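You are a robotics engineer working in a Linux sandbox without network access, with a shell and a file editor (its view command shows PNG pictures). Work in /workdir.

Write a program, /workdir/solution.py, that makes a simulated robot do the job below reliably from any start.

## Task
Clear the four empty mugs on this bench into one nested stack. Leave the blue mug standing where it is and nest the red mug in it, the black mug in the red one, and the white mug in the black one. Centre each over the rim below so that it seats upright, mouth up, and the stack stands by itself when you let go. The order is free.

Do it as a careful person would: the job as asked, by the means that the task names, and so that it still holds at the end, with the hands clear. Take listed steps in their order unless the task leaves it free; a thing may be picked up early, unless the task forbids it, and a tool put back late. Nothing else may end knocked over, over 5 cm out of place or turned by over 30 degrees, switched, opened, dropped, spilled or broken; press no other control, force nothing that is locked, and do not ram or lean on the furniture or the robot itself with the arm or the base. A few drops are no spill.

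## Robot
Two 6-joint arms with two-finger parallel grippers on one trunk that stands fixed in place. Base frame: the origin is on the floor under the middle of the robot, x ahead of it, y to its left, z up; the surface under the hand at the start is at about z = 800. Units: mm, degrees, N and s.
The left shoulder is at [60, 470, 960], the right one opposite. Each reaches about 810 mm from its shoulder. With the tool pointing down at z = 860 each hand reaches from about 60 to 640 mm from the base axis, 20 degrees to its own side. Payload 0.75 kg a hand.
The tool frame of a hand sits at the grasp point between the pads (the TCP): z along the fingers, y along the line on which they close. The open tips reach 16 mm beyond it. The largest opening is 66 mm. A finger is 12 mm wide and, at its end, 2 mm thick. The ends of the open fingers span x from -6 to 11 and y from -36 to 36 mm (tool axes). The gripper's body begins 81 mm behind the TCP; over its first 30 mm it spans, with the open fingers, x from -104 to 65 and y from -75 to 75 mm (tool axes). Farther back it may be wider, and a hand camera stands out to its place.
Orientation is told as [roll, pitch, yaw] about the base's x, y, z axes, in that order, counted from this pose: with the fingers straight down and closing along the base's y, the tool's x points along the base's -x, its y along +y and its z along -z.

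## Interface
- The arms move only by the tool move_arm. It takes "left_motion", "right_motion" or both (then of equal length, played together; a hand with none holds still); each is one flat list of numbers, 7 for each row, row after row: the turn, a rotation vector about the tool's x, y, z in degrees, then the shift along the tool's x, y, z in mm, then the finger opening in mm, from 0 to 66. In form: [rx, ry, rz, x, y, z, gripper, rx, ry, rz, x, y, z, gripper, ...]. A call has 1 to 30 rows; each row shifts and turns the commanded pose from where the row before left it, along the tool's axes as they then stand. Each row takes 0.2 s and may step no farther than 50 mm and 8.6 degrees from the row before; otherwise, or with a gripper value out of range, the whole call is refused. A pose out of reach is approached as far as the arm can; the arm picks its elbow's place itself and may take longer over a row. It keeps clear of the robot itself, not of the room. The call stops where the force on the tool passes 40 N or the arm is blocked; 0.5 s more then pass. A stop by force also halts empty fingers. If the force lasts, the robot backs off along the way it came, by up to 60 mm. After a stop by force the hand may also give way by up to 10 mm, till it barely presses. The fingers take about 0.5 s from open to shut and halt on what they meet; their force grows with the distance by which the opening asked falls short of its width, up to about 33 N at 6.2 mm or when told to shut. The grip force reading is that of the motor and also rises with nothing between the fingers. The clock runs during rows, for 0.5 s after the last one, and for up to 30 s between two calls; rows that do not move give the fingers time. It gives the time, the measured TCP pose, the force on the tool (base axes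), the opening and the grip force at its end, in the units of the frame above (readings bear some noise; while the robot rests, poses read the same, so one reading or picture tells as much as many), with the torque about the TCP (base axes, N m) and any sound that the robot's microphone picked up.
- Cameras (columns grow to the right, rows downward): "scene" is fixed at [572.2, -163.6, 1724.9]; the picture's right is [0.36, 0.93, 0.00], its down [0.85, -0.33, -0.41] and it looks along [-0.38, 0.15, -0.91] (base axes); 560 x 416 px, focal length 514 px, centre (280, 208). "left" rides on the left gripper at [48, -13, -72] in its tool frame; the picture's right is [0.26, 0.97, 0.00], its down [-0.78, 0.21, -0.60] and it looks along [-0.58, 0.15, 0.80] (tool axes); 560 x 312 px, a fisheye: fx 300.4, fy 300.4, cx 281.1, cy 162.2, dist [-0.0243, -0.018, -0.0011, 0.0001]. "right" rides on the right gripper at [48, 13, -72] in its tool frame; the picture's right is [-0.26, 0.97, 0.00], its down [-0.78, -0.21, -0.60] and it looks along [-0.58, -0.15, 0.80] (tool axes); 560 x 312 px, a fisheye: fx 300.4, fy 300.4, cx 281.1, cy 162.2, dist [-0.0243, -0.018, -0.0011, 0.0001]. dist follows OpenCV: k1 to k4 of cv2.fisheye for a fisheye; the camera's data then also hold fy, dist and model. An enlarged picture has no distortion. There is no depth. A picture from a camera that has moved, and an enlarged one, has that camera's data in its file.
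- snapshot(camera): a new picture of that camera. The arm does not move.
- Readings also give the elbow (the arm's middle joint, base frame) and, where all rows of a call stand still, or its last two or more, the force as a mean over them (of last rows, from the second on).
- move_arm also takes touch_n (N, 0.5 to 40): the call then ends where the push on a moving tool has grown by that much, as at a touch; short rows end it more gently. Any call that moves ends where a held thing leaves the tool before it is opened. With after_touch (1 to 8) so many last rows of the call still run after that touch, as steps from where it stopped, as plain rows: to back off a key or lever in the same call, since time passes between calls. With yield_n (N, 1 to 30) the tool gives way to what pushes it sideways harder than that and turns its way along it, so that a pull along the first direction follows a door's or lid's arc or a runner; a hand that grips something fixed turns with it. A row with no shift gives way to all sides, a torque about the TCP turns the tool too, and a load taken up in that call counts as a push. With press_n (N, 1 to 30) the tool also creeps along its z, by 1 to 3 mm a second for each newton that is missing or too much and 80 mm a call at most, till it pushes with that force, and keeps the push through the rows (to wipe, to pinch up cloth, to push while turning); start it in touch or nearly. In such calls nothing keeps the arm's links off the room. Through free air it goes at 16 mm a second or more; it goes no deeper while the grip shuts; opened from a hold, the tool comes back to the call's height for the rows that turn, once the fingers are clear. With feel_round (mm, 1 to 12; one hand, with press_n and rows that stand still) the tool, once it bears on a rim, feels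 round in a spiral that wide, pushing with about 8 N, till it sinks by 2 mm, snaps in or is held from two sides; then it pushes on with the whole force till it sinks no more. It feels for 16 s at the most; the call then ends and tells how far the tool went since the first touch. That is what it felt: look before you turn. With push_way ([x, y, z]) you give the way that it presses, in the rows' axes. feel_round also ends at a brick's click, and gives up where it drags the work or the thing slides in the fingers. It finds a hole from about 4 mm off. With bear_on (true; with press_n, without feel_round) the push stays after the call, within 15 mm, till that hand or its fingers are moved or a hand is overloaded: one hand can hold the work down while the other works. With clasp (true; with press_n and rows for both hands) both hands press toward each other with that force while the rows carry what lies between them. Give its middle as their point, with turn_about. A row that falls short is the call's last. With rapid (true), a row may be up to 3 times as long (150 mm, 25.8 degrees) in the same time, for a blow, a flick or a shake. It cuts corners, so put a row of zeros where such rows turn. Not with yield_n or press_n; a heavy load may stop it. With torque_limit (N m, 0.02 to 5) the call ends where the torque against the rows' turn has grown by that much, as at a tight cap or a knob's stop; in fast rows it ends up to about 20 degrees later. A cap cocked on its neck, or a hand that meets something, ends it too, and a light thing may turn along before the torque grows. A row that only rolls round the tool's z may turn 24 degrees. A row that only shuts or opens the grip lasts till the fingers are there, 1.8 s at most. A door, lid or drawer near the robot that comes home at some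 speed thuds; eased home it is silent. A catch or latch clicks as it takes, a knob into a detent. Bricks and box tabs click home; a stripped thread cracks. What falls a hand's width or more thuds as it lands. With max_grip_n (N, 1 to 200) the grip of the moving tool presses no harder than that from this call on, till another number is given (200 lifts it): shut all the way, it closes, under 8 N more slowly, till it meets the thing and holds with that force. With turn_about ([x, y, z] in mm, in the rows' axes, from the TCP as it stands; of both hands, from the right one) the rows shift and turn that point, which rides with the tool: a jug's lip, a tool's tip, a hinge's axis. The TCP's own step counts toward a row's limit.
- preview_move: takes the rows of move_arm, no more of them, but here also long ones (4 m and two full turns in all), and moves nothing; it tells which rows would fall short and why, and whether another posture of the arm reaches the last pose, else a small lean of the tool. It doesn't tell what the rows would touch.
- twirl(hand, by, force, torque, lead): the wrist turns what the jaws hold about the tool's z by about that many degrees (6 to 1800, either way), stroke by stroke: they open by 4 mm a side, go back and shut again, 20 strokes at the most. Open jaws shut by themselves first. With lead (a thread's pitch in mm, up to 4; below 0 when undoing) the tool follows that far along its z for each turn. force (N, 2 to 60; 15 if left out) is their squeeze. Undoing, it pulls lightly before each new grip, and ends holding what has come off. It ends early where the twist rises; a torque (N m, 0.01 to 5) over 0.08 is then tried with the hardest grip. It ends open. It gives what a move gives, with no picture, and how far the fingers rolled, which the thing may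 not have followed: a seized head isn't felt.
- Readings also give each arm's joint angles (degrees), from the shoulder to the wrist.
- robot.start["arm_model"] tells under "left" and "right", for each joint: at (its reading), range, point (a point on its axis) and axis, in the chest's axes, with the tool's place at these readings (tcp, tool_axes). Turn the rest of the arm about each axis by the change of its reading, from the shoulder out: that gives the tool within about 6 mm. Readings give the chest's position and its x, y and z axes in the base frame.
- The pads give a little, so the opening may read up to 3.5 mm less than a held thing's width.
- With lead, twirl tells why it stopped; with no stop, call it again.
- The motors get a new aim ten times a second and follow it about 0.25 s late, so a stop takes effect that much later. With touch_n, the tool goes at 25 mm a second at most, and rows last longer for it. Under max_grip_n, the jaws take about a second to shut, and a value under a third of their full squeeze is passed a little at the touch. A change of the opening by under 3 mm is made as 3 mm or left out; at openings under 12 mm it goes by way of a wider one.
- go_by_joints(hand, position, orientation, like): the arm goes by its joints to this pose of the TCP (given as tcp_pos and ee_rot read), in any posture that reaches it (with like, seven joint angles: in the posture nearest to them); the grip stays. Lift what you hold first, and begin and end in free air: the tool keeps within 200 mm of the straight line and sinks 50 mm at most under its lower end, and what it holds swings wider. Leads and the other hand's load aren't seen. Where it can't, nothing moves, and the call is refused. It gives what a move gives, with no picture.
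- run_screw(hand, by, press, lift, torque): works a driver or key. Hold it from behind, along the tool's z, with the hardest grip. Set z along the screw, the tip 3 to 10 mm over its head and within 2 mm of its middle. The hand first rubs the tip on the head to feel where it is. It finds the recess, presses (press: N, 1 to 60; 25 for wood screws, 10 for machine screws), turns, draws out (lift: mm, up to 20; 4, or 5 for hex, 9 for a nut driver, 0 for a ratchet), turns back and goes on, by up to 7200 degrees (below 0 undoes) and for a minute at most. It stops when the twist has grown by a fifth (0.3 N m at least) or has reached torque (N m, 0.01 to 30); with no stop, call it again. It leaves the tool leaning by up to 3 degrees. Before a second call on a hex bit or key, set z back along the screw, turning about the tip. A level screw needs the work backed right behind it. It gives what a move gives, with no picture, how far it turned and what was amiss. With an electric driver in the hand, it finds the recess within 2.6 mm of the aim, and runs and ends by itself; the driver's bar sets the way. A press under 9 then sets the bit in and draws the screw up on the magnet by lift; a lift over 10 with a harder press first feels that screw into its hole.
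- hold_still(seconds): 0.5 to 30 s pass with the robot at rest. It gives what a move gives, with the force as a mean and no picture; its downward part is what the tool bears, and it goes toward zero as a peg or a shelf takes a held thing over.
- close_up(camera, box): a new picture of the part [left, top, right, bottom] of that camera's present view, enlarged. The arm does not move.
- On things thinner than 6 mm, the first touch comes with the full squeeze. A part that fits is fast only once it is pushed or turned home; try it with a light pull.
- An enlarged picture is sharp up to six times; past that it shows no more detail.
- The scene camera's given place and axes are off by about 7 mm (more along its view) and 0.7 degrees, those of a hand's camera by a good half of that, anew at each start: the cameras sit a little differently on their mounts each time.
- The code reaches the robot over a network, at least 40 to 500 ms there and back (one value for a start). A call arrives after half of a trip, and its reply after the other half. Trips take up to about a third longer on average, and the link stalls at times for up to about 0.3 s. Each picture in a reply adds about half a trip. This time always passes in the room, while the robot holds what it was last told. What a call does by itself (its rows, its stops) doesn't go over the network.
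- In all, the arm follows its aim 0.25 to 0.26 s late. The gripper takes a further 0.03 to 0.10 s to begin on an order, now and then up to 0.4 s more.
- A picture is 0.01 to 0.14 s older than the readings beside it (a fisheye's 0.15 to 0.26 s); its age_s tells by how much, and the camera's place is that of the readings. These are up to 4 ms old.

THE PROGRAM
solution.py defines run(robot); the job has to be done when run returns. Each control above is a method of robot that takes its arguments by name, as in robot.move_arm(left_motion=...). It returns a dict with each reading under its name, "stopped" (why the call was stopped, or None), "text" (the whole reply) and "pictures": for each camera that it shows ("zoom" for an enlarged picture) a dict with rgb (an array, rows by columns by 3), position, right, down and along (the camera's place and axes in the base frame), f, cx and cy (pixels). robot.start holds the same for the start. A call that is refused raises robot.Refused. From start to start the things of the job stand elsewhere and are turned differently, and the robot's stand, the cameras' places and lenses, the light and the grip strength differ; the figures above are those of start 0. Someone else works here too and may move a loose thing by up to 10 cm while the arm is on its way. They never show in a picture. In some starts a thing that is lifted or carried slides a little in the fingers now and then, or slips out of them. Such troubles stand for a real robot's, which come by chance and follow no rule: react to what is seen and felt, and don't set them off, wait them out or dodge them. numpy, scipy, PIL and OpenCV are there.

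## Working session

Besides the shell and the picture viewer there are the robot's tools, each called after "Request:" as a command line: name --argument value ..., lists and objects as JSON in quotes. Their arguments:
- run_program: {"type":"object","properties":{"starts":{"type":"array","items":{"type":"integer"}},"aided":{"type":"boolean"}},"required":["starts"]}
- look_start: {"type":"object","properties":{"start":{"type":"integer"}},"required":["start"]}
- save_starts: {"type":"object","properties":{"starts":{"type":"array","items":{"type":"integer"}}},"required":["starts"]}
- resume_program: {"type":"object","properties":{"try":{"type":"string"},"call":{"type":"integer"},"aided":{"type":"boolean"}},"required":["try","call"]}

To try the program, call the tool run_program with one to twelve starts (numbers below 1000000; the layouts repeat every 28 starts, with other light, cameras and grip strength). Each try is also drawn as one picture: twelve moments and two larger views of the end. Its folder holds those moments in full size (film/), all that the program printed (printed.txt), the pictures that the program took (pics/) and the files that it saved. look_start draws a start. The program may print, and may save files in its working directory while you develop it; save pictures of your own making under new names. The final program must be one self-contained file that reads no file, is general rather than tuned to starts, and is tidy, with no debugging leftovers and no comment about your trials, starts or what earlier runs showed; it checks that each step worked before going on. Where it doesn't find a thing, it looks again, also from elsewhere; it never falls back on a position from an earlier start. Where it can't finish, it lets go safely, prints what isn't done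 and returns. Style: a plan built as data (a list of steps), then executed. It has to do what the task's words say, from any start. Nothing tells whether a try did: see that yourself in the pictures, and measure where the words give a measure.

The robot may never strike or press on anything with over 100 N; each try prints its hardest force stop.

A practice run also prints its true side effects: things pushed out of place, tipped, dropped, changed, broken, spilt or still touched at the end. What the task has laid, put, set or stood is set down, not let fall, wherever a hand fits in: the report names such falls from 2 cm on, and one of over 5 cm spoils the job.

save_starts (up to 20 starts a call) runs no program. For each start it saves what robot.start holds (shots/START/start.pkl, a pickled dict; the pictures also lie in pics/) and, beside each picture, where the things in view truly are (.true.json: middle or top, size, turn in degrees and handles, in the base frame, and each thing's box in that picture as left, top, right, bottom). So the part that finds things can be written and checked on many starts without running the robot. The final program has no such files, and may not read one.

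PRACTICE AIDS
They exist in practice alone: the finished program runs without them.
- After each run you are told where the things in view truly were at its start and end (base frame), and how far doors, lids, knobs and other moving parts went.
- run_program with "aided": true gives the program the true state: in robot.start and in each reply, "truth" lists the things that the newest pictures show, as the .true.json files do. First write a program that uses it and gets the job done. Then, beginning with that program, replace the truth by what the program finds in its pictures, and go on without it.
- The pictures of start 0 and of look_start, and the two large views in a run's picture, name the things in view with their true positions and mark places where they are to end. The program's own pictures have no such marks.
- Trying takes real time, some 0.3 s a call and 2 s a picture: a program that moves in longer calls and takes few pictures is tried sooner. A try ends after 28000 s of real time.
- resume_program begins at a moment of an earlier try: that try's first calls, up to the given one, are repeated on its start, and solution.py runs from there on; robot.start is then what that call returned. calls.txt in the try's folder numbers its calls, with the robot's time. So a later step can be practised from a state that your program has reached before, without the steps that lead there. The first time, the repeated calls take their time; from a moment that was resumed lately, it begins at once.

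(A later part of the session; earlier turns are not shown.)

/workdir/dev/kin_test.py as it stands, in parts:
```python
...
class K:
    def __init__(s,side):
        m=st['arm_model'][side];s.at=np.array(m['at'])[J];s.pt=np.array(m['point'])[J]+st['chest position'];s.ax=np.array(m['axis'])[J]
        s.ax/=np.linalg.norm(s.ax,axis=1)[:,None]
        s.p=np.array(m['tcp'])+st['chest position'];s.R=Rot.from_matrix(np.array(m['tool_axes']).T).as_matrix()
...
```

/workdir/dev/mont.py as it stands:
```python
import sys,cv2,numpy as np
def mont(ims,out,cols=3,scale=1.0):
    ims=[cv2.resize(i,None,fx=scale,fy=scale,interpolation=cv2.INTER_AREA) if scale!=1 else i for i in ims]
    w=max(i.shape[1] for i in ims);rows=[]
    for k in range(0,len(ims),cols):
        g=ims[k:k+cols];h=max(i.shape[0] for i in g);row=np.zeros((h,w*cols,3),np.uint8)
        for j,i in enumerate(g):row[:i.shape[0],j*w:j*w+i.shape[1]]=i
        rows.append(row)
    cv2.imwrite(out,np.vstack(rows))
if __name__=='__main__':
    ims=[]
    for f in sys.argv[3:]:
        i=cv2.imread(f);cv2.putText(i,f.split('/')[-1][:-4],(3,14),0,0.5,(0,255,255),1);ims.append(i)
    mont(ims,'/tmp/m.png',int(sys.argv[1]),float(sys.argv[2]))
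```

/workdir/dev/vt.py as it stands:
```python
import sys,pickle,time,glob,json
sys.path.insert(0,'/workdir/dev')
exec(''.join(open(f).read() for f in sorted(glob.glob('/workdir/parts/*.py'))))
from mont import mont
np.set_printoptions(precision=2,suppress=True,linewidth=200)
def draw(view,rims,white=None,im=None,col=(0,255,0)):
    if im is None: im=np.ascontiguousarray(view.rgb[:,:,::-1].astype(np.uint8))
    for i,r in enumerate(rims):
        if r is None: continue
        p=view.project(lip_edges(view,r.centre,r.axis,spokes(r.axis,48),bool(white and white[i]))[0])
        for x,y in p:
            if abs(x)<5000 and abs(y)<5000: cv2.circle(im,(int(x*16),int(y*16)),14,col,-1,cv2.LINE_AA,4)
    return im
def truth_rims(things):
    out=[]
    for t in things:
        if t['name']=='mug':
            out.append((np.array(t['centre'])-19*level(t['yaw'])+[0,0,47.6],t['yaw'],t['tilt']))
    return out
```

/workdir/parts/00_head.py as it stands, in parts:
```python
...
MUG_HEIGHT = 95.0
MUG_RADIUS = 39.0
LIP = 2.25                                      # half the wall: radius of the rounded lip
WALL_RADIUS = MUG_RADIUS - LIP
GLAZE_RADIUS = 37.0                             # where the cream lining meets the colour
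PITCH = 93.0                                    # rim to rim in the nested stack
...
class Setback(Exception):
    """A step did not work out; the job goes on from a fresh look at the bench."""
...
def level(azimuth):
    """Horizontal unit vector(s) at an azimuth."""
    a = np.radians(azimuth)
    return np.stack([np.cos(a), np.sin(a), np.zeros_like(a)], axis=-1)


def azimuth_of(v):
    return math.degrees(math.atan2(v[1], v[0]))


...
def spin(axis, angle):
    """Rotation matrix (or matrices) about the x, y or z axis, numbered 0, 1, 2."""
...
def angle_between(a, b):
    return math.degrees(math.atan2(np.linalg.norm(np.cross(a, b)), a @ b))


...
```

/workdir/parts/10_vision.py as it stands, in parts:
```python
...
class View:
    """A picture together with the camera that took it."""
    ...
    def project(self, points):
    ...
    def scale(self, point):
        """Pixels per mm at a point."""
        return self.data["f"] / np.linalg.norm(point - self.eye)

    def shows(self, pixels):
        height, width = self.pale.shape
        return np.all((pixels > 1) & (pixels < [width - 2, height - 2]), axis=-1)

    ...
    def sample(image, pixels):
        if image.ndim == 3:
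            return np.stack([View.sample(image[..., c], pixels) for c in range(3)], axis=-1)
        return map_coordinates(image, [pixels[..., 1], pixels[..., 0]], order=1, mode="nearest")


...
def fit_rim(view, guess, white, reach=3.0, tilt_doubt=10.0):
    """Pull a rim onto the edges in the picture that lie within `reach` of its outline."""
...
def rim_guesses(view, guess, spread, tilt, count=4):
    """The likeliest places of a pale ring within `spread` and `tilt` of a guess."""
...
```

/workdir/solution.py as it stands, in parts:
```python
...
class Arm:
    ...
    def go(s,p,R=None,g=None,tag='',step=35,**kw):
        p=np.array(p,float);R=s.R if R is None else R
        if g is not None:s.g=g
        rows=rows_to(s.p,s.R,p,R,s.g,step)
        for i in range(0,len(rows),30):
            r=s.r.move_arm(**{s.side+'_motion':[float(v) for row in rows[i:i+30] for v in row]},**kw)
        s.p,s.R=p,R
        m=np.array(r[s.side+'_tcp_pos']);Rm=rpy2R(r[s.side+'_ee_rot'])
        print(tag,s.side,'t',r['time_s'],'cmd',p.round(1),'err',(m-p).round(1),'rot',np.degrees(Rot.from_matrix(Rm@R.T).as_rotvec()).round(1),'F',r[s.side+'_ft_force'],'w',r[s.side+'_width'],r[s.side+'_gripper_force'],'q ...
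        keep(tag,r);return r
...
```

View /tmp/m.png

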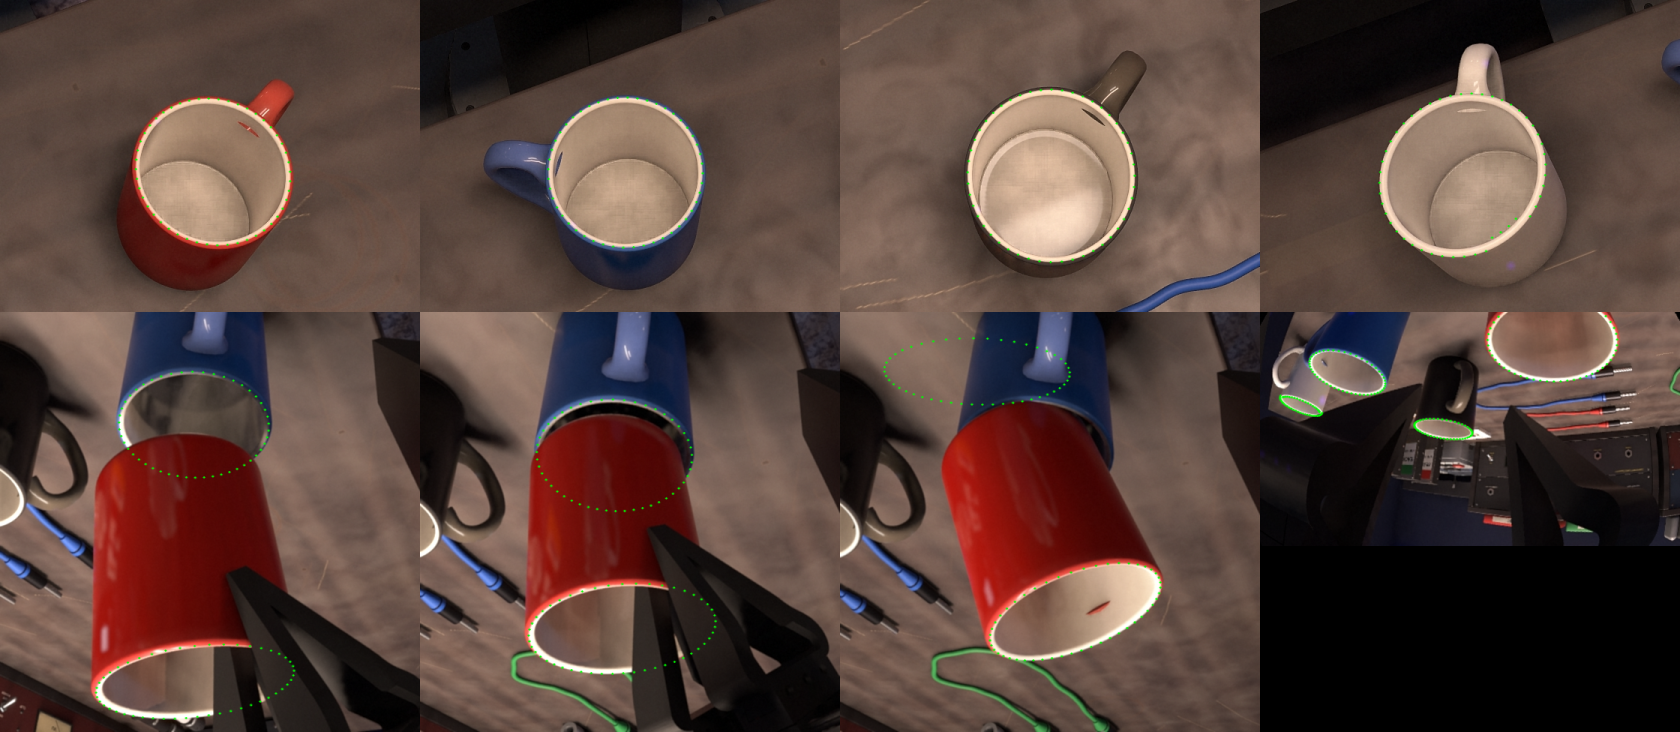

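```bash
cd /workdir && cat > parts/20_arm.py <<'EOF'
# ---------------------------------------------------------------- arms

OPEN = 66.0
TOOL_DOWN = np.diag([-1.0, 1.0, -1.0])
# Waist, shoulder, elbow, forearm roll, wrist pitch, wrist roll.  The limits keep off the end
# stops, off the stretched elbow and off the straight wrist.
JOINT_LOW = np.array([-120.0, -75.0, 30.0, -120.0, 14.0, -165.0])
JOINT_HIGH = np.array([120.0, 64.0, 155.0, 120.0, 120.0, 165.0])
# How far a command must lead a joint before friction lets it move up or down: first guesses.
LEAD_UP = np.array([0.2, 0.6, 0.2, 0.3, 0.3, 0.3])
LEAD_DOWN = np.array([-0.2, -0.9, -0.9, -0.3, -0.3, -0.3])
JOINT_NEAR = np.array([0.03, 0.04, 0.05, 0.15, 0.12, 0.2])


@dataclass
class Pose:
    """Place and axes of a tool; both may hold a whole batch."""
    place: np.ndarray
    axes: np.ndarray

    def shifted(self, by):
        return Pose(self.place + by, self.axes)

    def carry(self, points):
        """Points given in the tool's frame, in the base frame."""
        return self.place[..., None, :] + points @ np.swapaxes(self.axes, -1, -2)

    def __getitem__(self, index):
        return Pose(self.place[index], self.axes[index])


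class Arm:
    """Kinematics of one arm, and moves that make up for the friction in its joints."""

    def __init__(self, robot, side):
        self.robot, self.side = robot, side
        start = robot.start
        model = start["arm_model"][side]
        shoulder, elbow, wrist = (np.array(model["point"][i]) for i in (1, 3, 5))
        self.shoulder = shoulder + start["chest position"]
        self.upper, self.fore, self.hand = (
            np.linalg.norm(b - a) for a, b in itertools.pairwise(
                (shoulder, elbow, wrist, np.array(model["tcp"]))))
        self.bend = angle_between(UP, elbow - shoulder) * np.sign(
            np.cross(UP, elbow - shoulder) @ model["axis"][1]) - model["at"][1]
        self.read(start)
        self.command = self.pose
        self.opening = OPEN
        self.lead = {1: LEAD_UP.copy(), -1: LEAD_DOWN.copy()}
        camera = View(start["pictures"][side])
        self.camera = Pose(self.pose.axes.T @ (camera.eye - self.pose.place),
                           self.pose.axes.T @ camera.axes.T)

    def read(self, reply):
        turn = Rotation.from_euler("xyz", reply[f"{self.side}_ee_rot"], degrees=True)
        self.pose = Pose(np.array(reply[f"{self.side}_tcp_pos"], float),
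                         turn.as_matrix() @ TOOL_DOWN)
        self.joints = self.solve(self.pose)
        self.width = reply[f"{self.side}_width"]

    def links(self, joints):
        """Elbow, wrist and tool pose for joint angles."""
        waist, lift, fold, roll, pitch, twist = np.moveaxis(joints, -1, 0)
        base = spin(2, waist)
        fore = base @ spin(1, lift + fold)
        axes = fore @ spin(2, roll) @ spin(1, pitch) @ spin(2, twist)
        elbow = self.shoulder + self.upper * (base @ spin(1, lift + self.bend))[..., 2]
        wrist = elbow + self.fore * fore[..., 2]
        return elbow, wrist, Pose(wrist + self.hand * axes[..., 2], axes)

    def tool(self, joints):
        return self.links(joints)[2]

    def solve(self, pose):
        """Joint angles for a tool pose; out of reach the elbow comes out straight."""
        x, y, z = np.moveaxis(pose.place - self.hand * pose.axes[..., 2] - self.shoulder, -1, 0)
        cosine = (x * x + y * y + z * z - self.upper ** 2 - self.fore ** 2) / (
            2 * self.upper * self.fore)
        knee = np.arccos(np.clip(cosine, -1, 1))
        waist = np.degrees(np.arctan2(y, x))
        lift = np.degrees(np.arctan2(np.hypot(x, y), z) - np.arctan2(
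            self.fore * np.sin(knee), self.upper + self.fore * np.cos(knee))) - self.bend
        fold = np.degrees(knee) + self.bend
        m = np.swapaxes(spin(2, waist) @ spin(1, lift + fold), -1, -2) @ pose.axes
        wrist = np.degrees([np.arctan2(m[..., 1, 2], m[..., 0, 2]),
                            np.arccos(np.clip(m[..., 2, 2], -1, 1)),
                            np.arctan2(m[..., 2, 1], -m[..., 2, 0])])
        return np.stack([waist, lift, fold, *wrist], axis=-1)

    def follow(self, poses, **options):
        """Send the command through the poses, one row each."""
        rows = []
        for a, b in itertools.pairwise([self.command, *poses]):
            turn = Rotation.from_matrix(a.axes.T @ b.axes).as_rotvec(degrees=True)
            rows.append([*turn, *(a.axes.T @ (b.place - a.place)), self.opening])
        for first in range(0, len(rows), 30):
            motion = [float(v) for row in rows[first:first + 30] for v in row]
            reply = self.robot.move_arm(**{f"{self.side}_motion": motion}, **options)
            self.read(reply)
            if reply["stopped"]:
                self.command = self.pose
                raise Setback(f"the {self.side} arm was stopped: {reply['stopped']}")
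            self.command = poses[min(first + 30, len(rows)) - 1]

    def travel(self, waypoints, pace=30.0):
        """Move smoothly through joint waypoints, at most `pace` mm a row."""
        corners = np.array([self.solve(self.command), *waypoints])
        path = np.concatenate([corners[:1]] + [np.linspace(a, b, 41)[1:]
                                               for a, b in itertools.pairwise(corners)])
        tools = self.tool(path)
        turns = Rotation.from_matrix(tools.axes)
        effort = np.max([np.linalg.norm(np.diff(tools.place, axis=0), axis=1) / pace,
                         np.degrees((turns[:-1].inv() * turns[1:]).magnitude()) / 7.0,
                         np.abs(np.diff(path, axis=0)).max(axis=1) / 10.0], axis=0)
        done = np.concatenate([[0.0], np.cumsum(effort + 1e-9)])
        count = math.ceil(done[-1]) + 2
        speed = np.minimum(np.minimum(np.arange(1, count + 1), np.arange(count, 0, -1)), 2)
        marks = np.cumsum(speed) / speed.sum() * done[-1]
        joints = np.stack([np.interp(marks, done, column) for column in path.T], axis=1)
        self.follow([self.tool(q) for q in joints])

    def glide(self, target, pace=10.0):
        """Move the tool along a straight line, each joint led by its friction."""
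        begin = self.pose
        turn = Rotation.from_matrix(begin.axes.T @ target.axes).as_rotvec()
        count = math.ceil(max(np.linalg.norm(target.place - begin.place) / pace,
                              np.degrees(np.linalg.norm(turn)) / 2.0, 1.0))
        share = np.linspace(0, 1, count + 1)[1:, None]
        path = self.solve(Pose(begin.place + share * (target.place - begin.place),
                               begin.axes @ Rotation.from_rotvec(share * turn).as_matrix()))
        lead = self.solve(self.command) - self.joints
        way = np.zeros(6)
        anchor, commands = self.joints, []
        for joints in path:
            due = np.abs(joints - anchor) > JOINT_NEAR
            way = np.where(due, np.sign(joints - anchor), way)
            lead = np.select([way > 0, way < 0], [self.lead[1], self.lead[-1]], lead)
            anchor = np.where(due, joints, anchor)
            commands.append(np.where(way != 0, joints, anchor) + lead)
        before = self.joints
        self.follow([self.tool(q) for q in commands + commands[-1:]])
        found = commands[-1] - self.joints
        stuck = (np.abs(self.joints - before) < JOINT_NEAR / 2) & (
            way * (path[-1] - self.joints) > JOINT_NEAR)
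        for sign in (1, -1):
            learnt = np.clip(found + 0.1 * sign * stuck, -3.0, 3.0)
            self.lead[sign] = np.where(way == sign, learnt, self.lead[sign])

    def settle(self, target, near=0.6, tries=5, pace=10.0):
        """Glide to a pose until the readings agree with it; returns the distance left."""
        for _ in range(tries):
            self.glide(target, pace)
            turn = Rotation.from_matrix(self.pose.axes.T @ target.axes).magnitude()
            left = np.linalg.norm(target.place - self.pose.place)
            if left < near and math.degrees(turn) < 0.7 * near:
                break
        return left

    def grip(self, opening):
        self.opening = opening
        self.follow([self.command] * 4)

    def look(self):
        return View(self.robot.snapshot(camera=self.side)["pictures"][self.side])

    def aimed(self, target, azimuth, dip, distance, roll):
        """Tool pose that puts the target in the middle of this hand's picture."""
        camera = spin(2, azimuth) @ spin(1, 90.0 + dip) @ spin(2, 90.0 + roll)
        axes = camera @ self.camera.axes.T
        place = target - np.asarray(distance)[..., None] * camera[..., 2] - axes @ self.camera.place
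        return Pose(place, axes)


def close_up(robot, camera, view, points, margin):
    """An enlarged picture of the points, with a margin in mm round them; None if out of view."""
    points = np.atleast_2d(points)
    pixels, border = view.project(points), margin * view.scale(points.mean(axis=0))
    if not view.shows(pixels).all():
        return None
    low = np.maximum(pixels.min(axis=0) - border, 0)
    high = np.minimum(pixels.max(axis=0) + border, view.pale.shape[::-1])
    reply = robot.close_up(camera=camera, box=[float(v) for v in (*low, *high)])
    return View(reply["pictures"]["zoom"])


EOF
cat > dev/hook.py <<'EOF'

# ===== dev hook
import pickle as _pk, sys as _sys
np.set_printoptions(precision=2,suppress=True,linewidth=200)
class _Rec:
    def __init__(s,robot):
        s._r=robot;s.start=robot.start;s.Refused=robot.Refused;s.log=[('start',{},robot.start)];s.truth=robot.start.get('truth')
    def note(s,tag,**kw): s.log.append(('note:'+tag,kw,None))
    def __getattr__(s,name):
        def call(**kw):
            r=getattr(s._r,name)(**kw)
            if r.get('truth'): s.truth=r['truth']
            s.log.append((name,kw,{k:v for k,v in r.items()}));return r
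        return call
    def mugs(s):
        return [(np.array(t['centre'])-19*level(t['yaw'])+[0,0,47.6],t['yaw'],t['tilt']) for t in s.truth if t['name']=='mug']
_run=run
def run(robot):
    global REC
    REC=_Rec(robot)
    try: _run(REC)
    finally:
        for n,k,r in REC.log:
            if r:
                for p in r.get('pictures',{}).values():
                    p['jpg']=cv2.imencode('.png',p.pop('rgb'))[1]
        _pk.dump(REC.log,open('log.pkl','wb'))
EOF
cat >> dev/vt.py <<'EOF'
def load(run):
    log=pickle.load(open(run+'/log.pkl','rb'))
    for n,k,r in log:
        if r:
            for p in r.get('pictures',{}).values():
                if 'jpg' in p: p['rgb']=cv2.imdecode(p.pop('jpg'),1)
    return log
EOF
cat > /tmp/exp1.py <<'EOF'
def run(robot):
    rng=np.random.default_rng(int(robot.start['left_tcp_pos'][1]*10))
    arms={s:Arm(robot,s) for s in ('left','right')}
    for s,a in arms.items():
        sg=1 if s=='left' else -1
        print(a.upper,a.fore,a.hand,a.bend,a.joints,robot.start[s+'_joint angles'])
        a.travel([a.solve(Pose(np.array([250,sg*520,1120.]),spin(2,0)@spin(1,-20)@TOOL_DOWN))],45)
    v=View(robot.snapshot(camera='scene')['pictures']['scene'])
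    M=robot.mugs()
    for i,m in enumerate(M):
        robot.note('scene',i=i,truth=m);close_up(robot,'scene',v,m[0]-[0,0,20],95)
    for s,idx in (('left',(0,2)),('right',(3,1))):
        a=arms[s]
        for i in idx:
            for k in range(100):
                az=azimuth_of(M[i][0]-a.shoulder)+rng.uniform(-30,30)
                q=a.solve(a.aimed(M[i][0],az,rng.uniform(30,45),rng.uniform(220,280),rng.uniform(-20,20)))
                if np.all((q>JOINT_LOW)&(q<JOINT_HIGH)) and a.tool(q).place[0]>200:break
            else: continue
            a.travel([q],45)
            v=a.look()
            for j,m in enumerate(M):
                if np.linalg.norm(m[0]-v.eye)<380:
                    robot.note('hand',i=j,truth=m);close_up(robot,s,v,m[0],75)
        a.travel([a.solve(Pose(np.array([250,a.shoulder[1]*1.1,1120.]),spin(1,-20)@TOOL_DOWN))],45)
EOF
cat parts/*.py /tmp/exp1.py dev/hook.py > solution.py; python3 -c "import solution"
```

```text
(no output)
```

Request:
run_program --starts '[1,3,5,6,9,16,24,26]' --aided true

```text
start 1: the program ran to its end; ended at 34 s after 26 calls; force stops 0; side effects: none; picture: runs/006_start1/film.png
truly, at the start (base frame, mm): mug middle [375.0, 177.0, 847.0], turned -125.0 degrees; mug middle [352.0, -11.0, 847.0], turned -79.0 degrees; mug middle [506.0, 57.0, 847.0], turned -89.0 degrees; mug middle [374.0, -148.0, 847.0], turned 10.0 degrees; blue second plug middle [602.0, 208.0, 807.0], turned 0.0 degrees; rehearsal cassette middle [607.0, -150.0, 805.0], turned -89.0 degrees; session bench purple drawer middle [456.0, 20.0, 678.0], slid to 0.0 (shut 0.0, open 340.0)
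truly, at the end (base frame, mm): mug middle [375.0, 177.0, 847.0], turned -125.0 degrees; mug middle [352.0, -11.0, 847.0], turned -79.0 degrees; mug middle [506.0, 57.0, 847.0], turned -89.0 degrees; mug middle [374.0, -148.0, 847.0], turned 10.0 degrees
truly, parts that move: session bench purple drawer slides from 0 (shut) to 340 (open) mm: 0 at the start, 0 to 0 on the way, 0 at the end
305.82009417302845 299.99628331031033 199.70866280659934 11.227254616351583 [-49.66   4.44  74.92   0.03 101.13 -49.55] [49.7, 4.5, 0.0, 74.9, 0.0, 101.2, 49.5]
305.8506498276569 300.0140830027817 199.81801720565642 11.23508946504792 [ 61.04  22.1   55.49  -0.08 103.17  61.02] [61.1, 22.1, 0.0, 55.5, 0.0, 103.2, 61.0]

start 3: the program ran to its end; ended at 27 s after 25 calls; force stops 0; side effects: none; picture: runs/006_start3/film.png
truly, at the start (base frame, mm): mug middle [333.0, 103.0, 847.0], turned -163.0 degrees; mug middle [312.0, -75.0, 847.0], turned -177.0 degrees; mug middle [491.0, -49.0, 847.0], turned -77.0 degrees; mug middle [301.0, -258.0, 847.0], turned -23.0 degrees; rehearsal cassette middle [557.0, -200.0, 805.0], turned -89.0 degrees; old drive middle [607.0, -360.0, 873.0], turned -90.0 degrees; blue second plug middle [552.0, 158.0, 807.0], turned 0.0 degrees; red foam windscreen middle [552.0, -475.0, 835.0]; blank cassette middle [647.0, -210.0, 805.0], turned -86.0 degrees; backup drive middle [677.0, -360.0, 873.0], turned -90.0 degrees; blue patch lead middle [590.0, 13.0, 804.0]; session bench purple drawer middle [406.0, -30.0, 678.0], slid to 0.0 (shut 0.0, open 340.0)
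truly, at the end (base frame, mm): mug middle [333.0, 103.0, 847.0], turned -163.0 degrees; mug middle [312.0, -75.0, 847.0], turned -177.0 degrees; mug middle [491.0, -49.0, 847.0], turned -77.0 degrees; mug middle [301.0, -258.0, 847.0], turned -23.0 degrees; red foam windscreen middle [552.0, -475.0, 835.0]
truly, parts that move: session bench purple drawer slides from 0 (shut) to 340 (open) mm: 0 at the start, 0 to 0 on the way, 0 at the end; session bench black drawer slides from 0 (shut) to 340 (open) mm: 0 at the start, 0 to 0 on the way, 0 at the end; lead tester test button slides from 0 (shut) to 3 (open) mm: -0 at the start, -0 to -0 on the way, -0 at the end; session bench grey drawer slides from 0 (shut) to 340 (open) mm: 0 at the start, 0 to 0 on the way, 0 at the end
305.8314241538956 300.05347856673814 199.81373826641652 11.232630689284608 [-60.28  15.88  64.77  -0.1   99.99 -60.29] [60.3, 15.9, 0.0, 64.8, 0.1, 100.0, 60.2]
305.8499632172611 300.01791613168706 199.8067316183316 11.229831247017863 [39.48  3.09 82.03  0.02 95.38 39.28] [39.5, 3.0, 0.0, 82.1, 0.0, 95.4, 39.3]

start 5: the program ran to its end; ended at 30 s after 27 calls; force stops 0; side effects: none; picture: runs/006_start5/film.png
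truly, at the start (base frame, mm): mug middle [345.0, 146.0, 847.0], turned -144.0 degrees; mug middle [339.0, 4.0, 847.0], turned -11.0 degrees; mug middle [512.0, -29.0, 847.0], turned -81.0 degrees; mug middle [365.0, -180.0, 847.0], turned -54.0 degrees; session bench purple drawer middle [456.0, -80.0, 678.0], slid to 0.0 (shut 0.0, open 340.0)
truly, at the end (base frame, mm): mug middle [345.0, 146.0, 847.0], turned -144.0 degrees; mug middle [339.0, 4.0, 847.0], turned -11.0 degrees; mug middle [512.0, -29.0, 847.0], turned -81.0 degrees; mug middle [365.0, -180.0, 847.0], turned -54.0 degrees
truly, parts that move: session bench purple drawer slides from 0 (shut) to 340 (open) mm: 0 at the start, 0 to 0 on the way, 0 at the end; session bench black drawer slides from 0 (shut) to 340 (open) mm: 0 at the start, 0 to 0 on the way, 0 at the end
305.90217390531893 299.99481662188765 199.71251838580375 11.226070352200903 [-59.63   9.33  68.63   0.05 102.71 -59.62] [59.6, 9.3, 0.0, 68.7, 0.0, 102.7, 59.5]
305.84808320471785 299.98461627223486 199.81171136847811 11.238312105835922 [59.81 10.87 71.92  0.01 97.79 59.71] [59.8, 10.9, 0.0, 71.9, 0.1, 97.8, 59.7]

start 6: the program ran to its end; ended at 31 s after 23 calls; force stops 0; side effects: none; picture: runs/006_start6/film.png
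truly, at the start (base frame, mm): mug middle [285.0, 95.0, 847.0], turned 127.0 degrees; mug middle [329.0, -134.0, 847.0], turned 130.0 degrees; mug middle [478.0, -48.0, 847.0], turned 121.0 degrees; mug middle [422.0, -362.0, 847.0], turned 60.0 degrees; blue second plug middle [552.0, 108.0, 807.0], turned 0.0 degrees; rehearsal cassette middle [557.0, -250.0, 805.0], turned -89.0 degrees; blue patch lead middle [590.0, -37.0, 804.0]; session bench purple drawer middle [406.0, -80.0, 678.0], slid to 0.0 (shut 0.0, open 340.0); old drive middle [607.0, -410.0, 873.0], turned -90.0 degrees; blue first plug middle [627.0, 118.0, 807.0], turned 0.0 degrees
truly, at the end (base frame, mm): mug middle [285.0, 95.0, 847.0], turned 127.0 degrees; mug middle [329.0, -134.0, 847.0], turned 130.0 degrees; mug middle [478.0, -48.0, 847.0], turned 121.0 degrees; mug middle [422.0, -362.0, 847.0], turned 60.0 degrees; red foam windscreen middle [552.0, -525.0, 835.0]; green preamp end plug middle [537.0, 502.0, 810.0], turned 0.0 degrees
truly, parts that move: session bench purple drawer slides from 0 (shut) to 340 (open) mm: 0 at the start, 0 to 0 on the way, 0 at the end; session bench black drawer slides from 0 (shut) to 340 (open) mm: 0 at the start, 0 to 0 on the way, 0 at the end; session bench grey drawer slides from 0 (shut) to 340 (open) mm: 0 at the start, 0 to 0 on the way, 0 at the end; television remote mute button slides from 0 (shut) to 3 (open) mm: -0 at the start, -0 to -0 on the way, -0 at the end; television remote source button slides from 0 (shut) to 3 (open) mm: -0 at the start, -0 to -0 on the way, -0 at the end; television remote power button slides from 0 (shut) to 3 (open) mm: -0 at the start, -0 to -0 on the way, -0 at the end
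305.8688117477818 299.9497791297737 199.71251838580375 11.230893881765105 [-61.76  27.87  46.05   0.02 106.74 -61.76] [61.7, 27.8, 0.0, 46.1, 0.0, 106.7, 61.7]
305.84363652036313 300.02498229314176 199.8108355420196 11.23190309274196 [49.34  1.44 79.53  0.11 99.52 49.35] [49.3, 1.5, 0.0, 79.4, 0.1, 99.6, 49.3]

start 9: the program ran to its end; ended at 25 s after 22 calls; force stops 0; side effects: none; picture: runs/006_start9/film.png
truly, at the start (base frame, mm): mug middle [319.0, 175.0, 847.0], turned 106.0 degrees; mug middle [304.0, -69.0, 847.0], turned 25.0 degrees; mug middle [462.0, -35.0, 847.0], turned 90.0 degrees; mug middle [410.0, -372.0, 847.0], turned -45.0 degrees; rehearsal cassette middle [557.0, -200.0, 805.0], turned -89.0 degrees; old drive middle [607.0, -360.0, 873.0], turned -90.0 degrees; blue second plug middle [552.0, 158.0, 807.0], turned 0.0 degrees; blue patch lead middle [590.0, 13.0, 804.0]; blank cassette middle [647.0, -210.0, 805.0], turned -86.0 degrees; session bench purple drawer middle [406.0, -30.0, 678.0], slid to 0.0 (shut 0.0, open 340.0)
truly, at the end (base frame, mm): mug middle [319.0, 175.0, 847.0], turned 106.0 degrees; mug middle [304.0, -69.0, 847.0], turned 25.0 degrees; mug middle [462.0, -35.0, 847.0], turned 90.0 degrees; mug middle [410.0, -372.0, 847.0], turned -45.0 degrees; red foam windscreen middle [552.0, -475.0, 835.0]; television remote mute button middle [587.0, -584.0, 824.0], slid to -0.0 (shut 0.0, open 3.0)
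truly, parts that move: session bench purple drawer slides from 0 (shut) to 340 (open) mm: 0 at the start, 0 to 0 on the way, 0 at the end; session bench black drawer slides from 0 (shut) to 340 (open) mm: 0 at the start, 0 to 0 on the way, 0 at the end; session bench grey drawer slides from 0 (shut) to 340 (open) mm: 0 at the start, 0 to 0 on the way, 0 at the end; television remote mute button slides from 0 (shut) to 3 (open) mm: -0 at the start, -0 to -0 on the way, -0 at the end; television remote source button slides from 0 (shut) to 3 (open) mm: -0 at the start, -0 to -0 on the way, -0 at the end; television remote power button slides from 0 (shut) to 3 (open) mm: -0 at the start, -0 to -0 on the way, -0 at the end
305.8157288302876 300.04148046561824 199.7180262269783 11.225320095754437 [-61.38  26.82  43.52   0.08 110.42 -61.25] [61.3, 26.7, 0.0, 43.6, 0.0, 110.4, 61.2]
305.82499897817377 300.00336664777615 199.81063535257576 11.232759272143142 [49.6   3.15 82.06  0.04 95.35 49.5 ] [49.6, 3.2, 0.0, 82.0, 0.0, 95.4, 49.5]

start 16: the program ran to its end; ended at 29 s after 21 calls; force stops 0; side effects: none; picture: runs/006_start16/film.png
truly, at the start (base frame, mm): mug middle [318.0, 206.0, 847.0], turned -120.0 degrees; mug middle [404.0, -134.0, 847.0], turned 13.0 degrees; mug middle [453.0, 44.0, 847.0], turned 174.0 degrees; mug middle [408.0, -373.0, 847.0], turned -27.0 degrees; blue second plug middle [552.0, 108.0, 807.0], turned 0.0 degrees
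truly, at the end (base frame, mm): mug middle [318.0, 206.0, 847.0], turned -120.0 degrees; mug middle [404.0, -134.0, 847.0], turned 13.0 degrees; mug middle [453.0, 44.0, 847.0], turned 174.0 degrees; mug middle [408.0, -373.0, 847.0], turned -27.0 degrees; red foam windscreen middle [552.0, -525.0, 835.0]; green preamp end plug middle [537.0, 502.0, 810.0], turned 0.0 degrees; old drive middle [607.0, -410.0, 873.0], turned -90.0 degrees
truly, parts that move: session bench black drawer slides from 0 (shut) to 340 (open) mm: 0 at the start, 0 to 0 on the way, 0 at the end; session bench purple drawer slides from 0 (shut) to 340 (open) mm: 0 at the start, 0 to 0 on the way, 0 at the end; green microphone end plug release tab turns from 0 (shut) to 9 (open) degrees: -0 at the start, -0 to -0 on the way, -0 at the end; session bench grey drawer slides from 0 (shut) to 340 (open) mm: 0 at the start, 0 to 0 on the way, 0 at the end; television remote mute button slides from 0 (shut) to 3 (open) mm: -0 at the start, -0 to -0 on the way, -0 at the end; television remote source button slides from 0 (shut) to 3 (open) mm: -0 at the start, -0 to -0 on the way, -0 at the end
305.9042497253021 299.93217566643295 199.71812636813914 11.232516662738163 [-59.75  11.54  64.74  -0.13 104.49 -59.68] [59.7, 11.5, 0.0, 64.8, 0.2, 104.4, 59.6]
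305.8597881382906 299.97134863183186 199.71462139763327 11.232269963496812 [ 60.2   16.91  56.37  -0.04 107.39  60.09] [60.2, 16.9, 0.0, 56.3, 0.0, 107.4, 60.1]

start 24: the program ran to its end; ended at 25 s after 25 calls; force stops 0; side effects: none; picture: runs/006_start24/film.png
truly, at the start (base frame, mm): mug middle [332.0, 285.0, 847.0], turned 103.0 degrees; mug middle [338.0, -50.0, 847.0], turned 0.0 degrees; mug middle [420.0, 71.0, 847.0], turned 9.0 degrees; mug middle [390.0, -188.0, 847.0], turned 120.0 degrees; blue second plug middle [552.0, 158.0, 807.0], turned 0.0 degrees; microphone lead middle [589.0, 381.0, 805.0]; rehearsal cassette middle [557.0, -200.0, 805.0], turned -89.0 degrees; blue first plug middle [627.0, 168.0, 807.0], turned 0.0 degrees; session bench purple drawer middle [406.0, -30.0, 678.0], slid to 0.0 (shut 0.0, open 340.0); blue patch lead middle [590.0, 13.0, 804.0]
truly, at the end (base frame, mm): mug middle [332.0, 285.0, 847.0], turned 103.0 degrees; mug middle [338.0, -50.0, 847.0], turned 0.0 degrees; mug middle [420.0, 71.0, 847.0], turned 9.0 degrees; mug middle [390.0, -188.0, 847.0], turned 120.0 degrees; red foam windscreen middle [552.0, -475.0, 835.0]
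truly, parts that move: session bench purple drawer slides from 0 (shut) to 340 (open) mm: 0 at the start, 0 to 0 on the way, 0 at the end; session bench black drawer slides from 0 (shut) to 340 (open) mm: 0 at the start, 0 to 0 on the way, 0 at the end; session bench grey drawer slides from 0 (shut) to 340 (open) mm: 0 at the start, 0 to 0 on the way, 0 at the end; television remote mute button slides from 0 (shut) to 3 (open) mm: -0 at the start, -0 to -0 on the way, -0 at the end
305.83042687083963 300.0514789165353 199.81203667447065 11.223346841484368 [-38.1   -2.8   89.14   0.07  94.22 -38.09] [38.1, -2.8, 0.0, 89.1, 0.0, 94.3, 38.0]
305.88419377274136 299.94042741851257 199.71684956457727 11.231940947184274 [ 60.41  16.66  63.84  -0.09 100.26  60.29] [60.4, 16.6, 0.0, 63.8, 0.0, 100.3, 60.2]

start 26: the program ran to its end; ended at 26 s after 26 calls; force stops 0; side effects: none; picture: runs/006_start26/film.png
truly, at the start (base frame, mm): mug middle [288.0, 60.0, 847.0], turned -1.0 degrees; mug middle [285.0, -85.0, 847.0], turned 97.0 degrees; mug middle [476.0, -24.0, 847.0], turned 97.0 degrees; mug middle [364.0, -365.0, 847.0], turned 163.0 degrees; rehearsal cassette middle [557.0, -250.0, 805.0], turned -89.0 degrees; old drive middle [607.0, -410.0, 873.0], turned -90.0 degrees; blue second plug middle [552.0, 108.0, 807.0], turned 0.0 degrees; blank cassette middle [647.0, -260.0, 805.0], turned -86.0 degrees; backup drive middle [677.0, -410.0, 873.0], turned -90.0 degrees; blue patch lead middle [590.0, -37.0, 804.0]; red foam windscreen middle [552.0, -525.0, 835.0]; session bench purple drawer middle [406.0, -80.0, 678.0], slid to 0.0 (shut 0.0, open 340.0); blue first plug middle [627.0, 118.0, 807.0], turned 0.0 degrees
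truly, at the end (base frame, mm): mug middle [288.0, 60.0, 847.0], turned -1.0 degrees; mug middle [285.0, -85.0, 847.0], turned 97.0 degrees; mug middle [476.0, -24.0, 847.0], turned 97.0 degrees; mug middle [364.0, -365.0, 847.0], turned 163.0 degrees; red foam windscreen middle [552.0, -525.0, 835.0]; old drive middle [607.0, -410.0, 873.0], turned -90.0 degrees
truly, parts that move: session bench purple drawer slides from 0 (shut) to 340 (open) mm: 0 at the start, 0 to 0 on the way, 0 at the end; session bench grey drawer slides from 0 (shut) to 340 (open) mm: 0 at the start, 0 to 0 on the way, 0 at the end
305.85934675925796 299.9680482984813 199.81513956655036 11.229446883957614 [-61.26  23.74  52.81   0.08 104.21 -61.24] [61.2, 23.7, 0.0, 52.8, 0.0, 104.2, 61.1]
305.84244309774925 299.9731988028264 199.80865847104823 11.229220987863487 [35.65  3.85 81.14 -0.01 95.51 35.55] [35.7, 3.9, 0.0, 81.1, 0.0, 95.6, 35.5]
```

```bash
cd /workdir
cat > /tmp/t2.py <<'EOF'
exec(open('/workdir/dev/vt.py').read())
import collections
ims=[];hims=[];data=[]
for run in sorted(glob.glob('/workdir/runs/006_*')):
    log=load(run);grp=0
    for (n,k,r),nx in zip(log,log[1:]):
        if n=='snapshot':
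            grp+=1
            if k['camera']=='scene': ims.append(r['pictures']['scene']['rgb'][:,:,::-1].copy())
        if n.startswith('note') and nx[0]=='close_up':
            v=View(nx[2]['pictures']['zoom']);i=k['i'];T=k['truth'];sc=n=='note:scene'
            gs=rim_guesses(v,Rim(T[0],UP),35,0 if sc else 5)
            f=max((fit_rim(v,g,i==3,tilt_doubt=0.3 if sc else 10) for g in gs),key=lambda r:r.seen)
            data.append((run,grp,sc,i,T,f,nx[2]['pictures']['zoom']))
            if not sc and i in(2,3) and f.seen>0.6: hims.append(cv2.resize(draw(v,[]),None,fx=.7,fy=.7))
pickle.dump(data,open('/tmp/cal.pkl','wb'))
for (run,grp),g in itertools.groupby(data,key=lambda d:d[:2]):
    g=[d for d in g if d[5].seen>0.7]
    s=''
    for a,b in itertools.combinations(g,2):
        s+=' %d%d:%.3f'%(a[3],b[3],np.linalg.norm(a[4][0]-b[4][0])/np.linalg.norm(a[5].centre-b[5].centre))
        if not a[2]: s+='(%.1f)'%angle_between(a[5].axis,b[5].axis)
    if g: print(run[-7:],grp,'scene' if g[0][2] else 'hand tilt %.1f'%angle_between(g[0][5].axis,UP),s, ' dz %.0f'%np.mean([d[5].centre[2]-894.6 for d in g]))
mont(ims,'/tmp/m.png',4,0.7);mont(hims[:12],'/tmp/m2.png',4,1)
EOF
python3 /tmp/t2.py
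```

```text
_start1 1 scene  01:1.035 02:1.026 03:1.031 12:1.036 13:1.027 23:1.032  dz 31
_start1 2 hand tilt 1.6   dz 1
_start1 3 hand tilt 2.3   dz 0
_start1 4 hand tilt 0.9   dz 1
_start1 5 hand tilt 0.5  13:1.039(1.0)  dz 2
start16 1 scene  01:1.036 02:1.041 03:1.032 12:1.038 13:1.023 23:1.028  dz 23
start16 2 hand tilt 1.7   dz 11
start16 3 hand tilt 0.8   dz 7
start16 4 hand tilt 3.2   dz -6
start16 5 hand tilt 3.5   dz -6
start24 1 scene  01:1.029 02:1.025 03:1.025 12:1.037 13:1.016 23:1.025  dz 23
start24 2 hand tilt 0.8   dz 6
start24 3 hand tilt 0.2   dz 6
start24 4 hand tilt 2.5   dz 4
start24 5 hand tilt 2.5  12:1.042(0.2) 13:1.040(0.1) 23:1.041(0.2)  dz 3
start26 1 scene  01:1.040 02:1.040 03:1.033 12:1.030 13:1.028 23:1.029  dz 40
start26 2 hand tilt 1.6  01:1.058(0.5)  dz 0
start26 3 hand tilt 0.6  12:1.040(1.1)  dz 1
start26 4 hand tilt 1.6  13:1.031(0.6)  dz -3
start26 5 hand tilt 2.2  01:1.035(0.6)  dz -6
_start3 1 scene  01:1.043 02:1.028 03:1.018 12:1.033 13:0.992 23:1.020  dz 53
_start3 2 hand tilt 3.7   dz 7
_start3 3 hand tilt 4.5  02:1.030(1.3)  dz 7
_start3 4 hand tilt 3.4   dz 15
_start3 5 hand tilt 2.8  01:1.036(0.2) 02:1.021(0.5) 12:1.013(0.7)  dz 12
_start5 1 scene  01:1.037 02:1.030 03:1.033 12:1.035 13:1.031 23:1.032  dz 19
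_start5 2 hand tilt 1.6   dz 9
_start5 3 hand tilt 1.8   dz 19
_start5 4 hand tilt 2.7   dz 11
_start5 5 hand tilt 2.2  01:1.034(0.6) 03:1.032(0.5) 13:1.034(0.5)  dz 12
_start6 1 scene  01:1.027 02:1.035 03:1.033 12:1.040 13:1.037 23:1.027  dz 39
_start6 2 hand tilt 1.7   dz -3
_start6 3 hand tilt 2.0   dz -4
_start6 4 hand tilt 2.8   dz 6
_start6 5 hand tilt 2.8  13:1.031(0.6)  dz -0
_start9 1 scene  01:1.031 02:1.034 03:1.022 12:1.043 13:1.020 23:1.014  dz 40
_start9 2 hand tilt 2.8   dz 14
_start9 3 hand tilt 2.9  12:1.049(0.3)  dz 4
_start9 4 hand tilt 1.3   dz 9
_start9 5 hand tilt 0.7   dz 12
```

View /tmp/m.png

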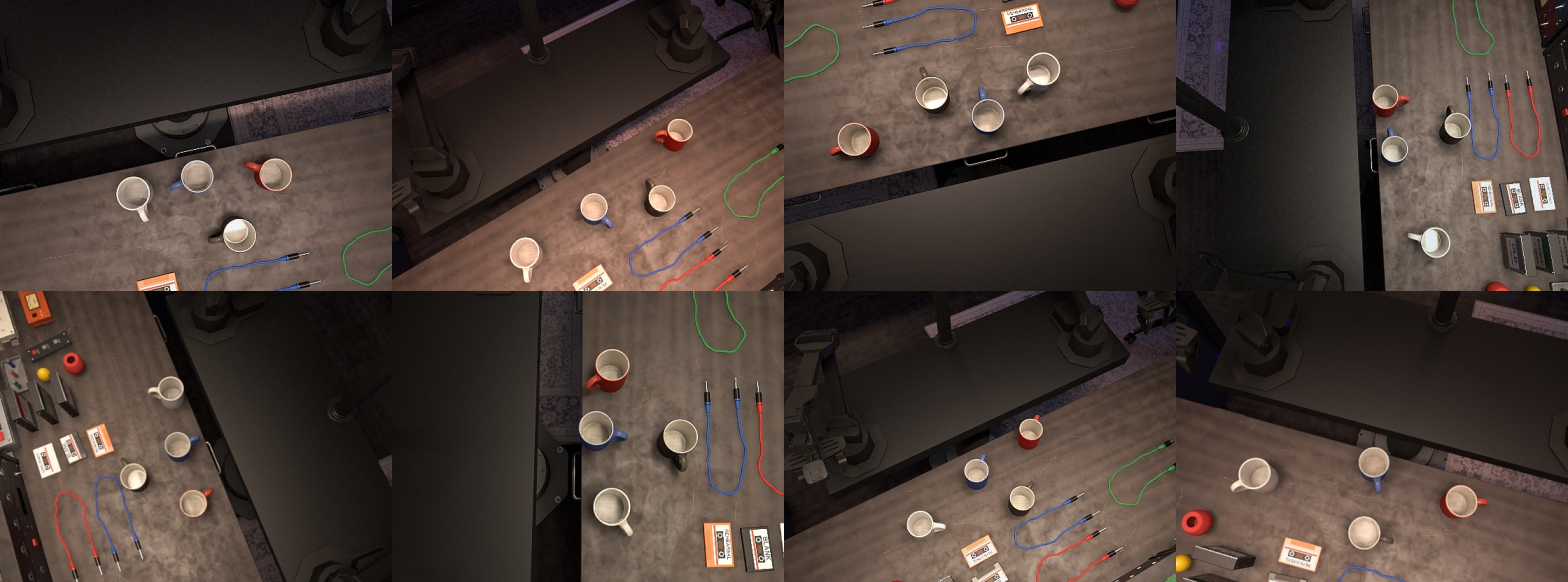

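View /tmp/m2.png

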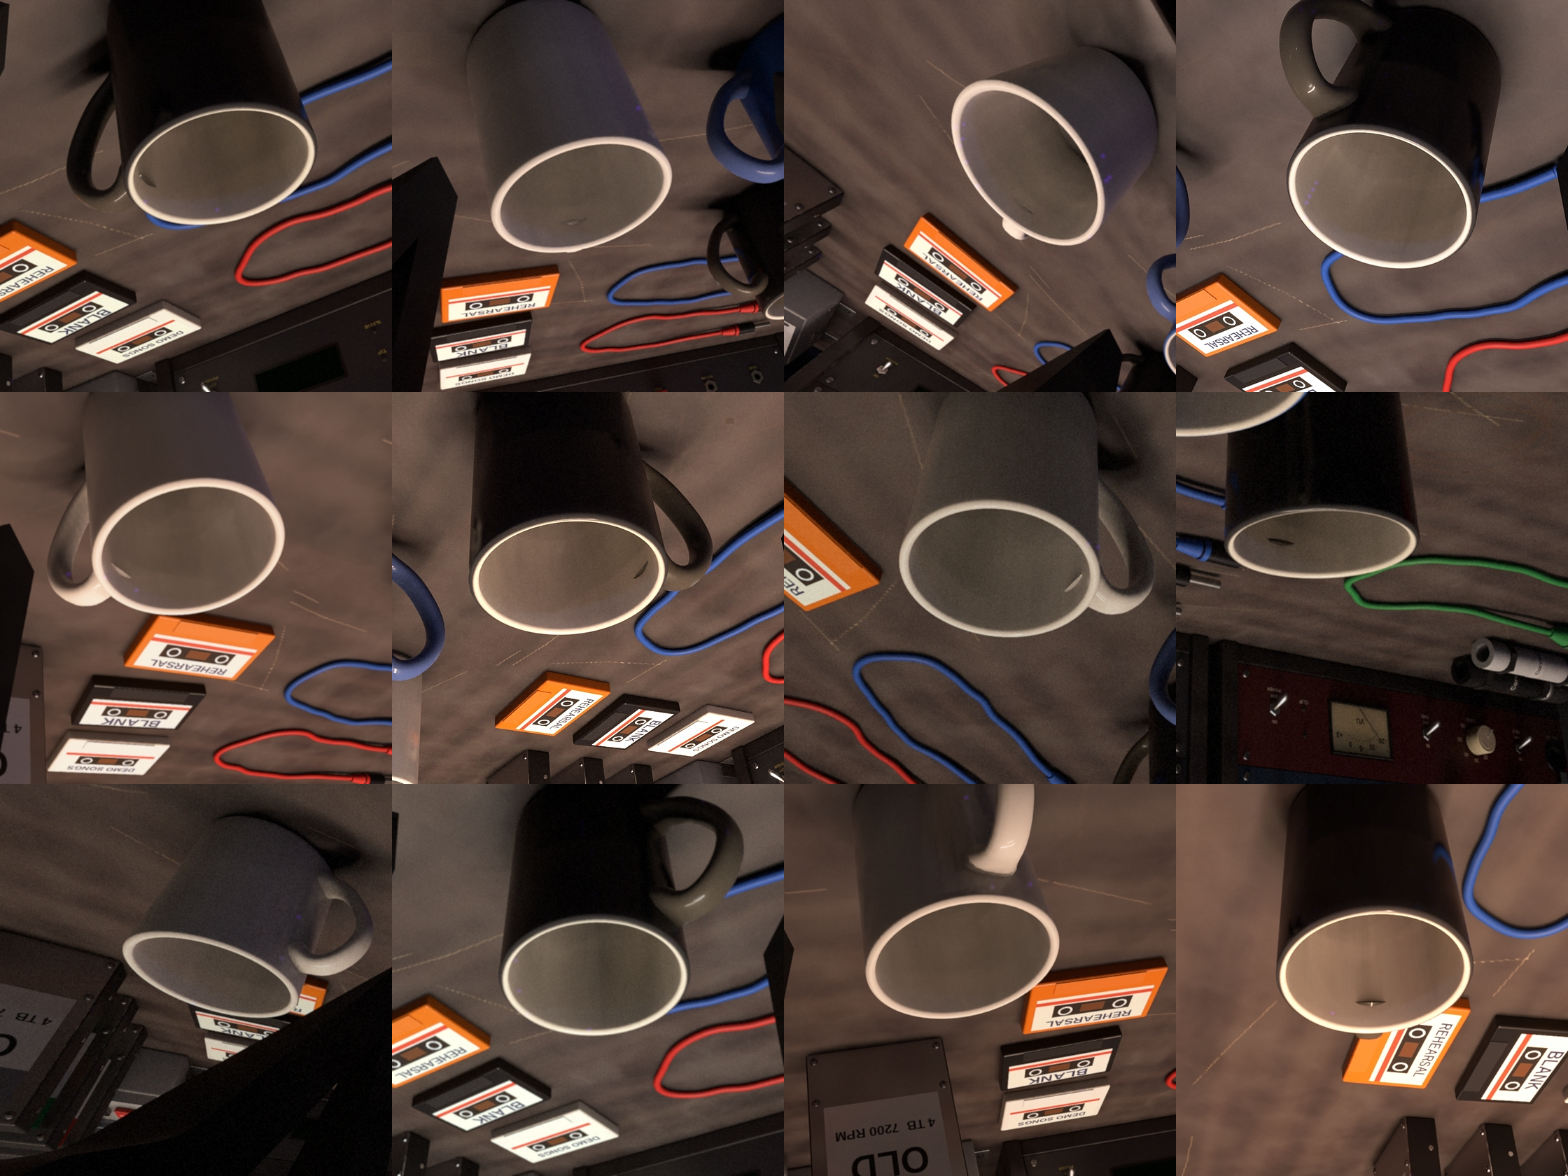

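```bash
cd /workdir; sed -i 's/^MUG_RADIUS = 39.0/MUG_RADIUS = 40.2/; s/^GLAZE_RADIUS = 37.0 /GLAZE_RADIUS = 38.3 /' parts/00_head.py; python3 /tmp/t2.py | grep scene; cat > /tmp/t3.py <<'EOF'
exec(open('/workdir/dev/vt.py').read())
data=pickle.load(open('/tmp/cal.pkl','rb'))
# unwrapped lips and wall silhouettes
strips=[];walls=[]
for run,grp,sc,i,T,f,pic in data:
    v=View(pic)
    if f.seen<0.8: continue
    if sc and len(strips)<16:
        a=T[1]+np.arange(0,360,1.)
        r=np.arange(31,45,0.25)
        P=f.centre+r[:,None,None]*level(a)[None]
        strips.append(cv2.resize(v.sample(v.rgb,v.project(P))[:,:,::-1].astype(np.uint8),None,fx=1.1,fy=1.5))
    if not sc and i!=3 and len(walls)<8 and v.shows(v.project(f.foot-5*f.axis)):
        s=v.eye-f.centre;s-=f.axis*(s@f.axis);D=np.linalg.norm(s);s/=D;t=np.cross(f.axis,s)
        h=np.arange(-5,105,0.25);r=np.arange(30,46,0.125);out=[]
        for sg in(1,-1):
            u=s*(39/D)+sg*t*np.sqrt(1-(39/D)**2)
            P=f.centre-h[:,None,None]*f.axis+r[None,:,None]*u
            im=np.ascontiguousarray((255*(v.sample(v.rgb,v.project(P))[:,:,::-1]/255)**0.6).astype(np.uint8))
            for rr in(34,36,38,40): im[::6,int((rr-30)*8)]=(0,255,0)
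            for hh in(0,90,95): im[int((hh+5)*4),::4]=(0,255,255)
            out.append(im if sg>0 else im[:,::-1])
        walls.append(np.hstack(out[::-1]))
mont(strips,'/tmp/a.png',4);mont(walls[:6],'/tmp/b.png',6)
mont([cv2.imread('/tmp/a.png'),cv2.imread('/tmp/b.png')],'/tmp/m.png',1)
EOF
python3 /tmp/t3.py
```

```text
_start1 1 scene  01:1.000 02:0.992 03:0.998 12:1.000 13:0.997 23:0.999  dz 2
start16 1 scene  01:1.001 02:1.006 03:0.998 12:1.003 13:0.991 23:0.994  dz -7
start24 1 scene  01:0.994 02:0.990 03:0.992 12:1.001 13:0.990 23:0.994  dz -8
start26 1 scene  01:1.005 02:1.005 03:1.000 12:0.995 13:0.996 23:0.995  dz 9
_start3 1 scene  01:1.008 02:0.993 03:0.990 12:0.998 13:0.971 23:0.992  dz 14
_start5 1 scene  01:1.002 02:0.995 03:0.998 12:1.000 13:0.997 23:0.996  dz -10
_start6 1 scene  01:0.992 02:1.000 03:0.998 12:1.005 13:1.002 23:0.995  dz -1
_start9 1 scene  01:0.996 02:0.999 03:0.990 12:1.008 13:0.990 23:0.984  dz 10
```

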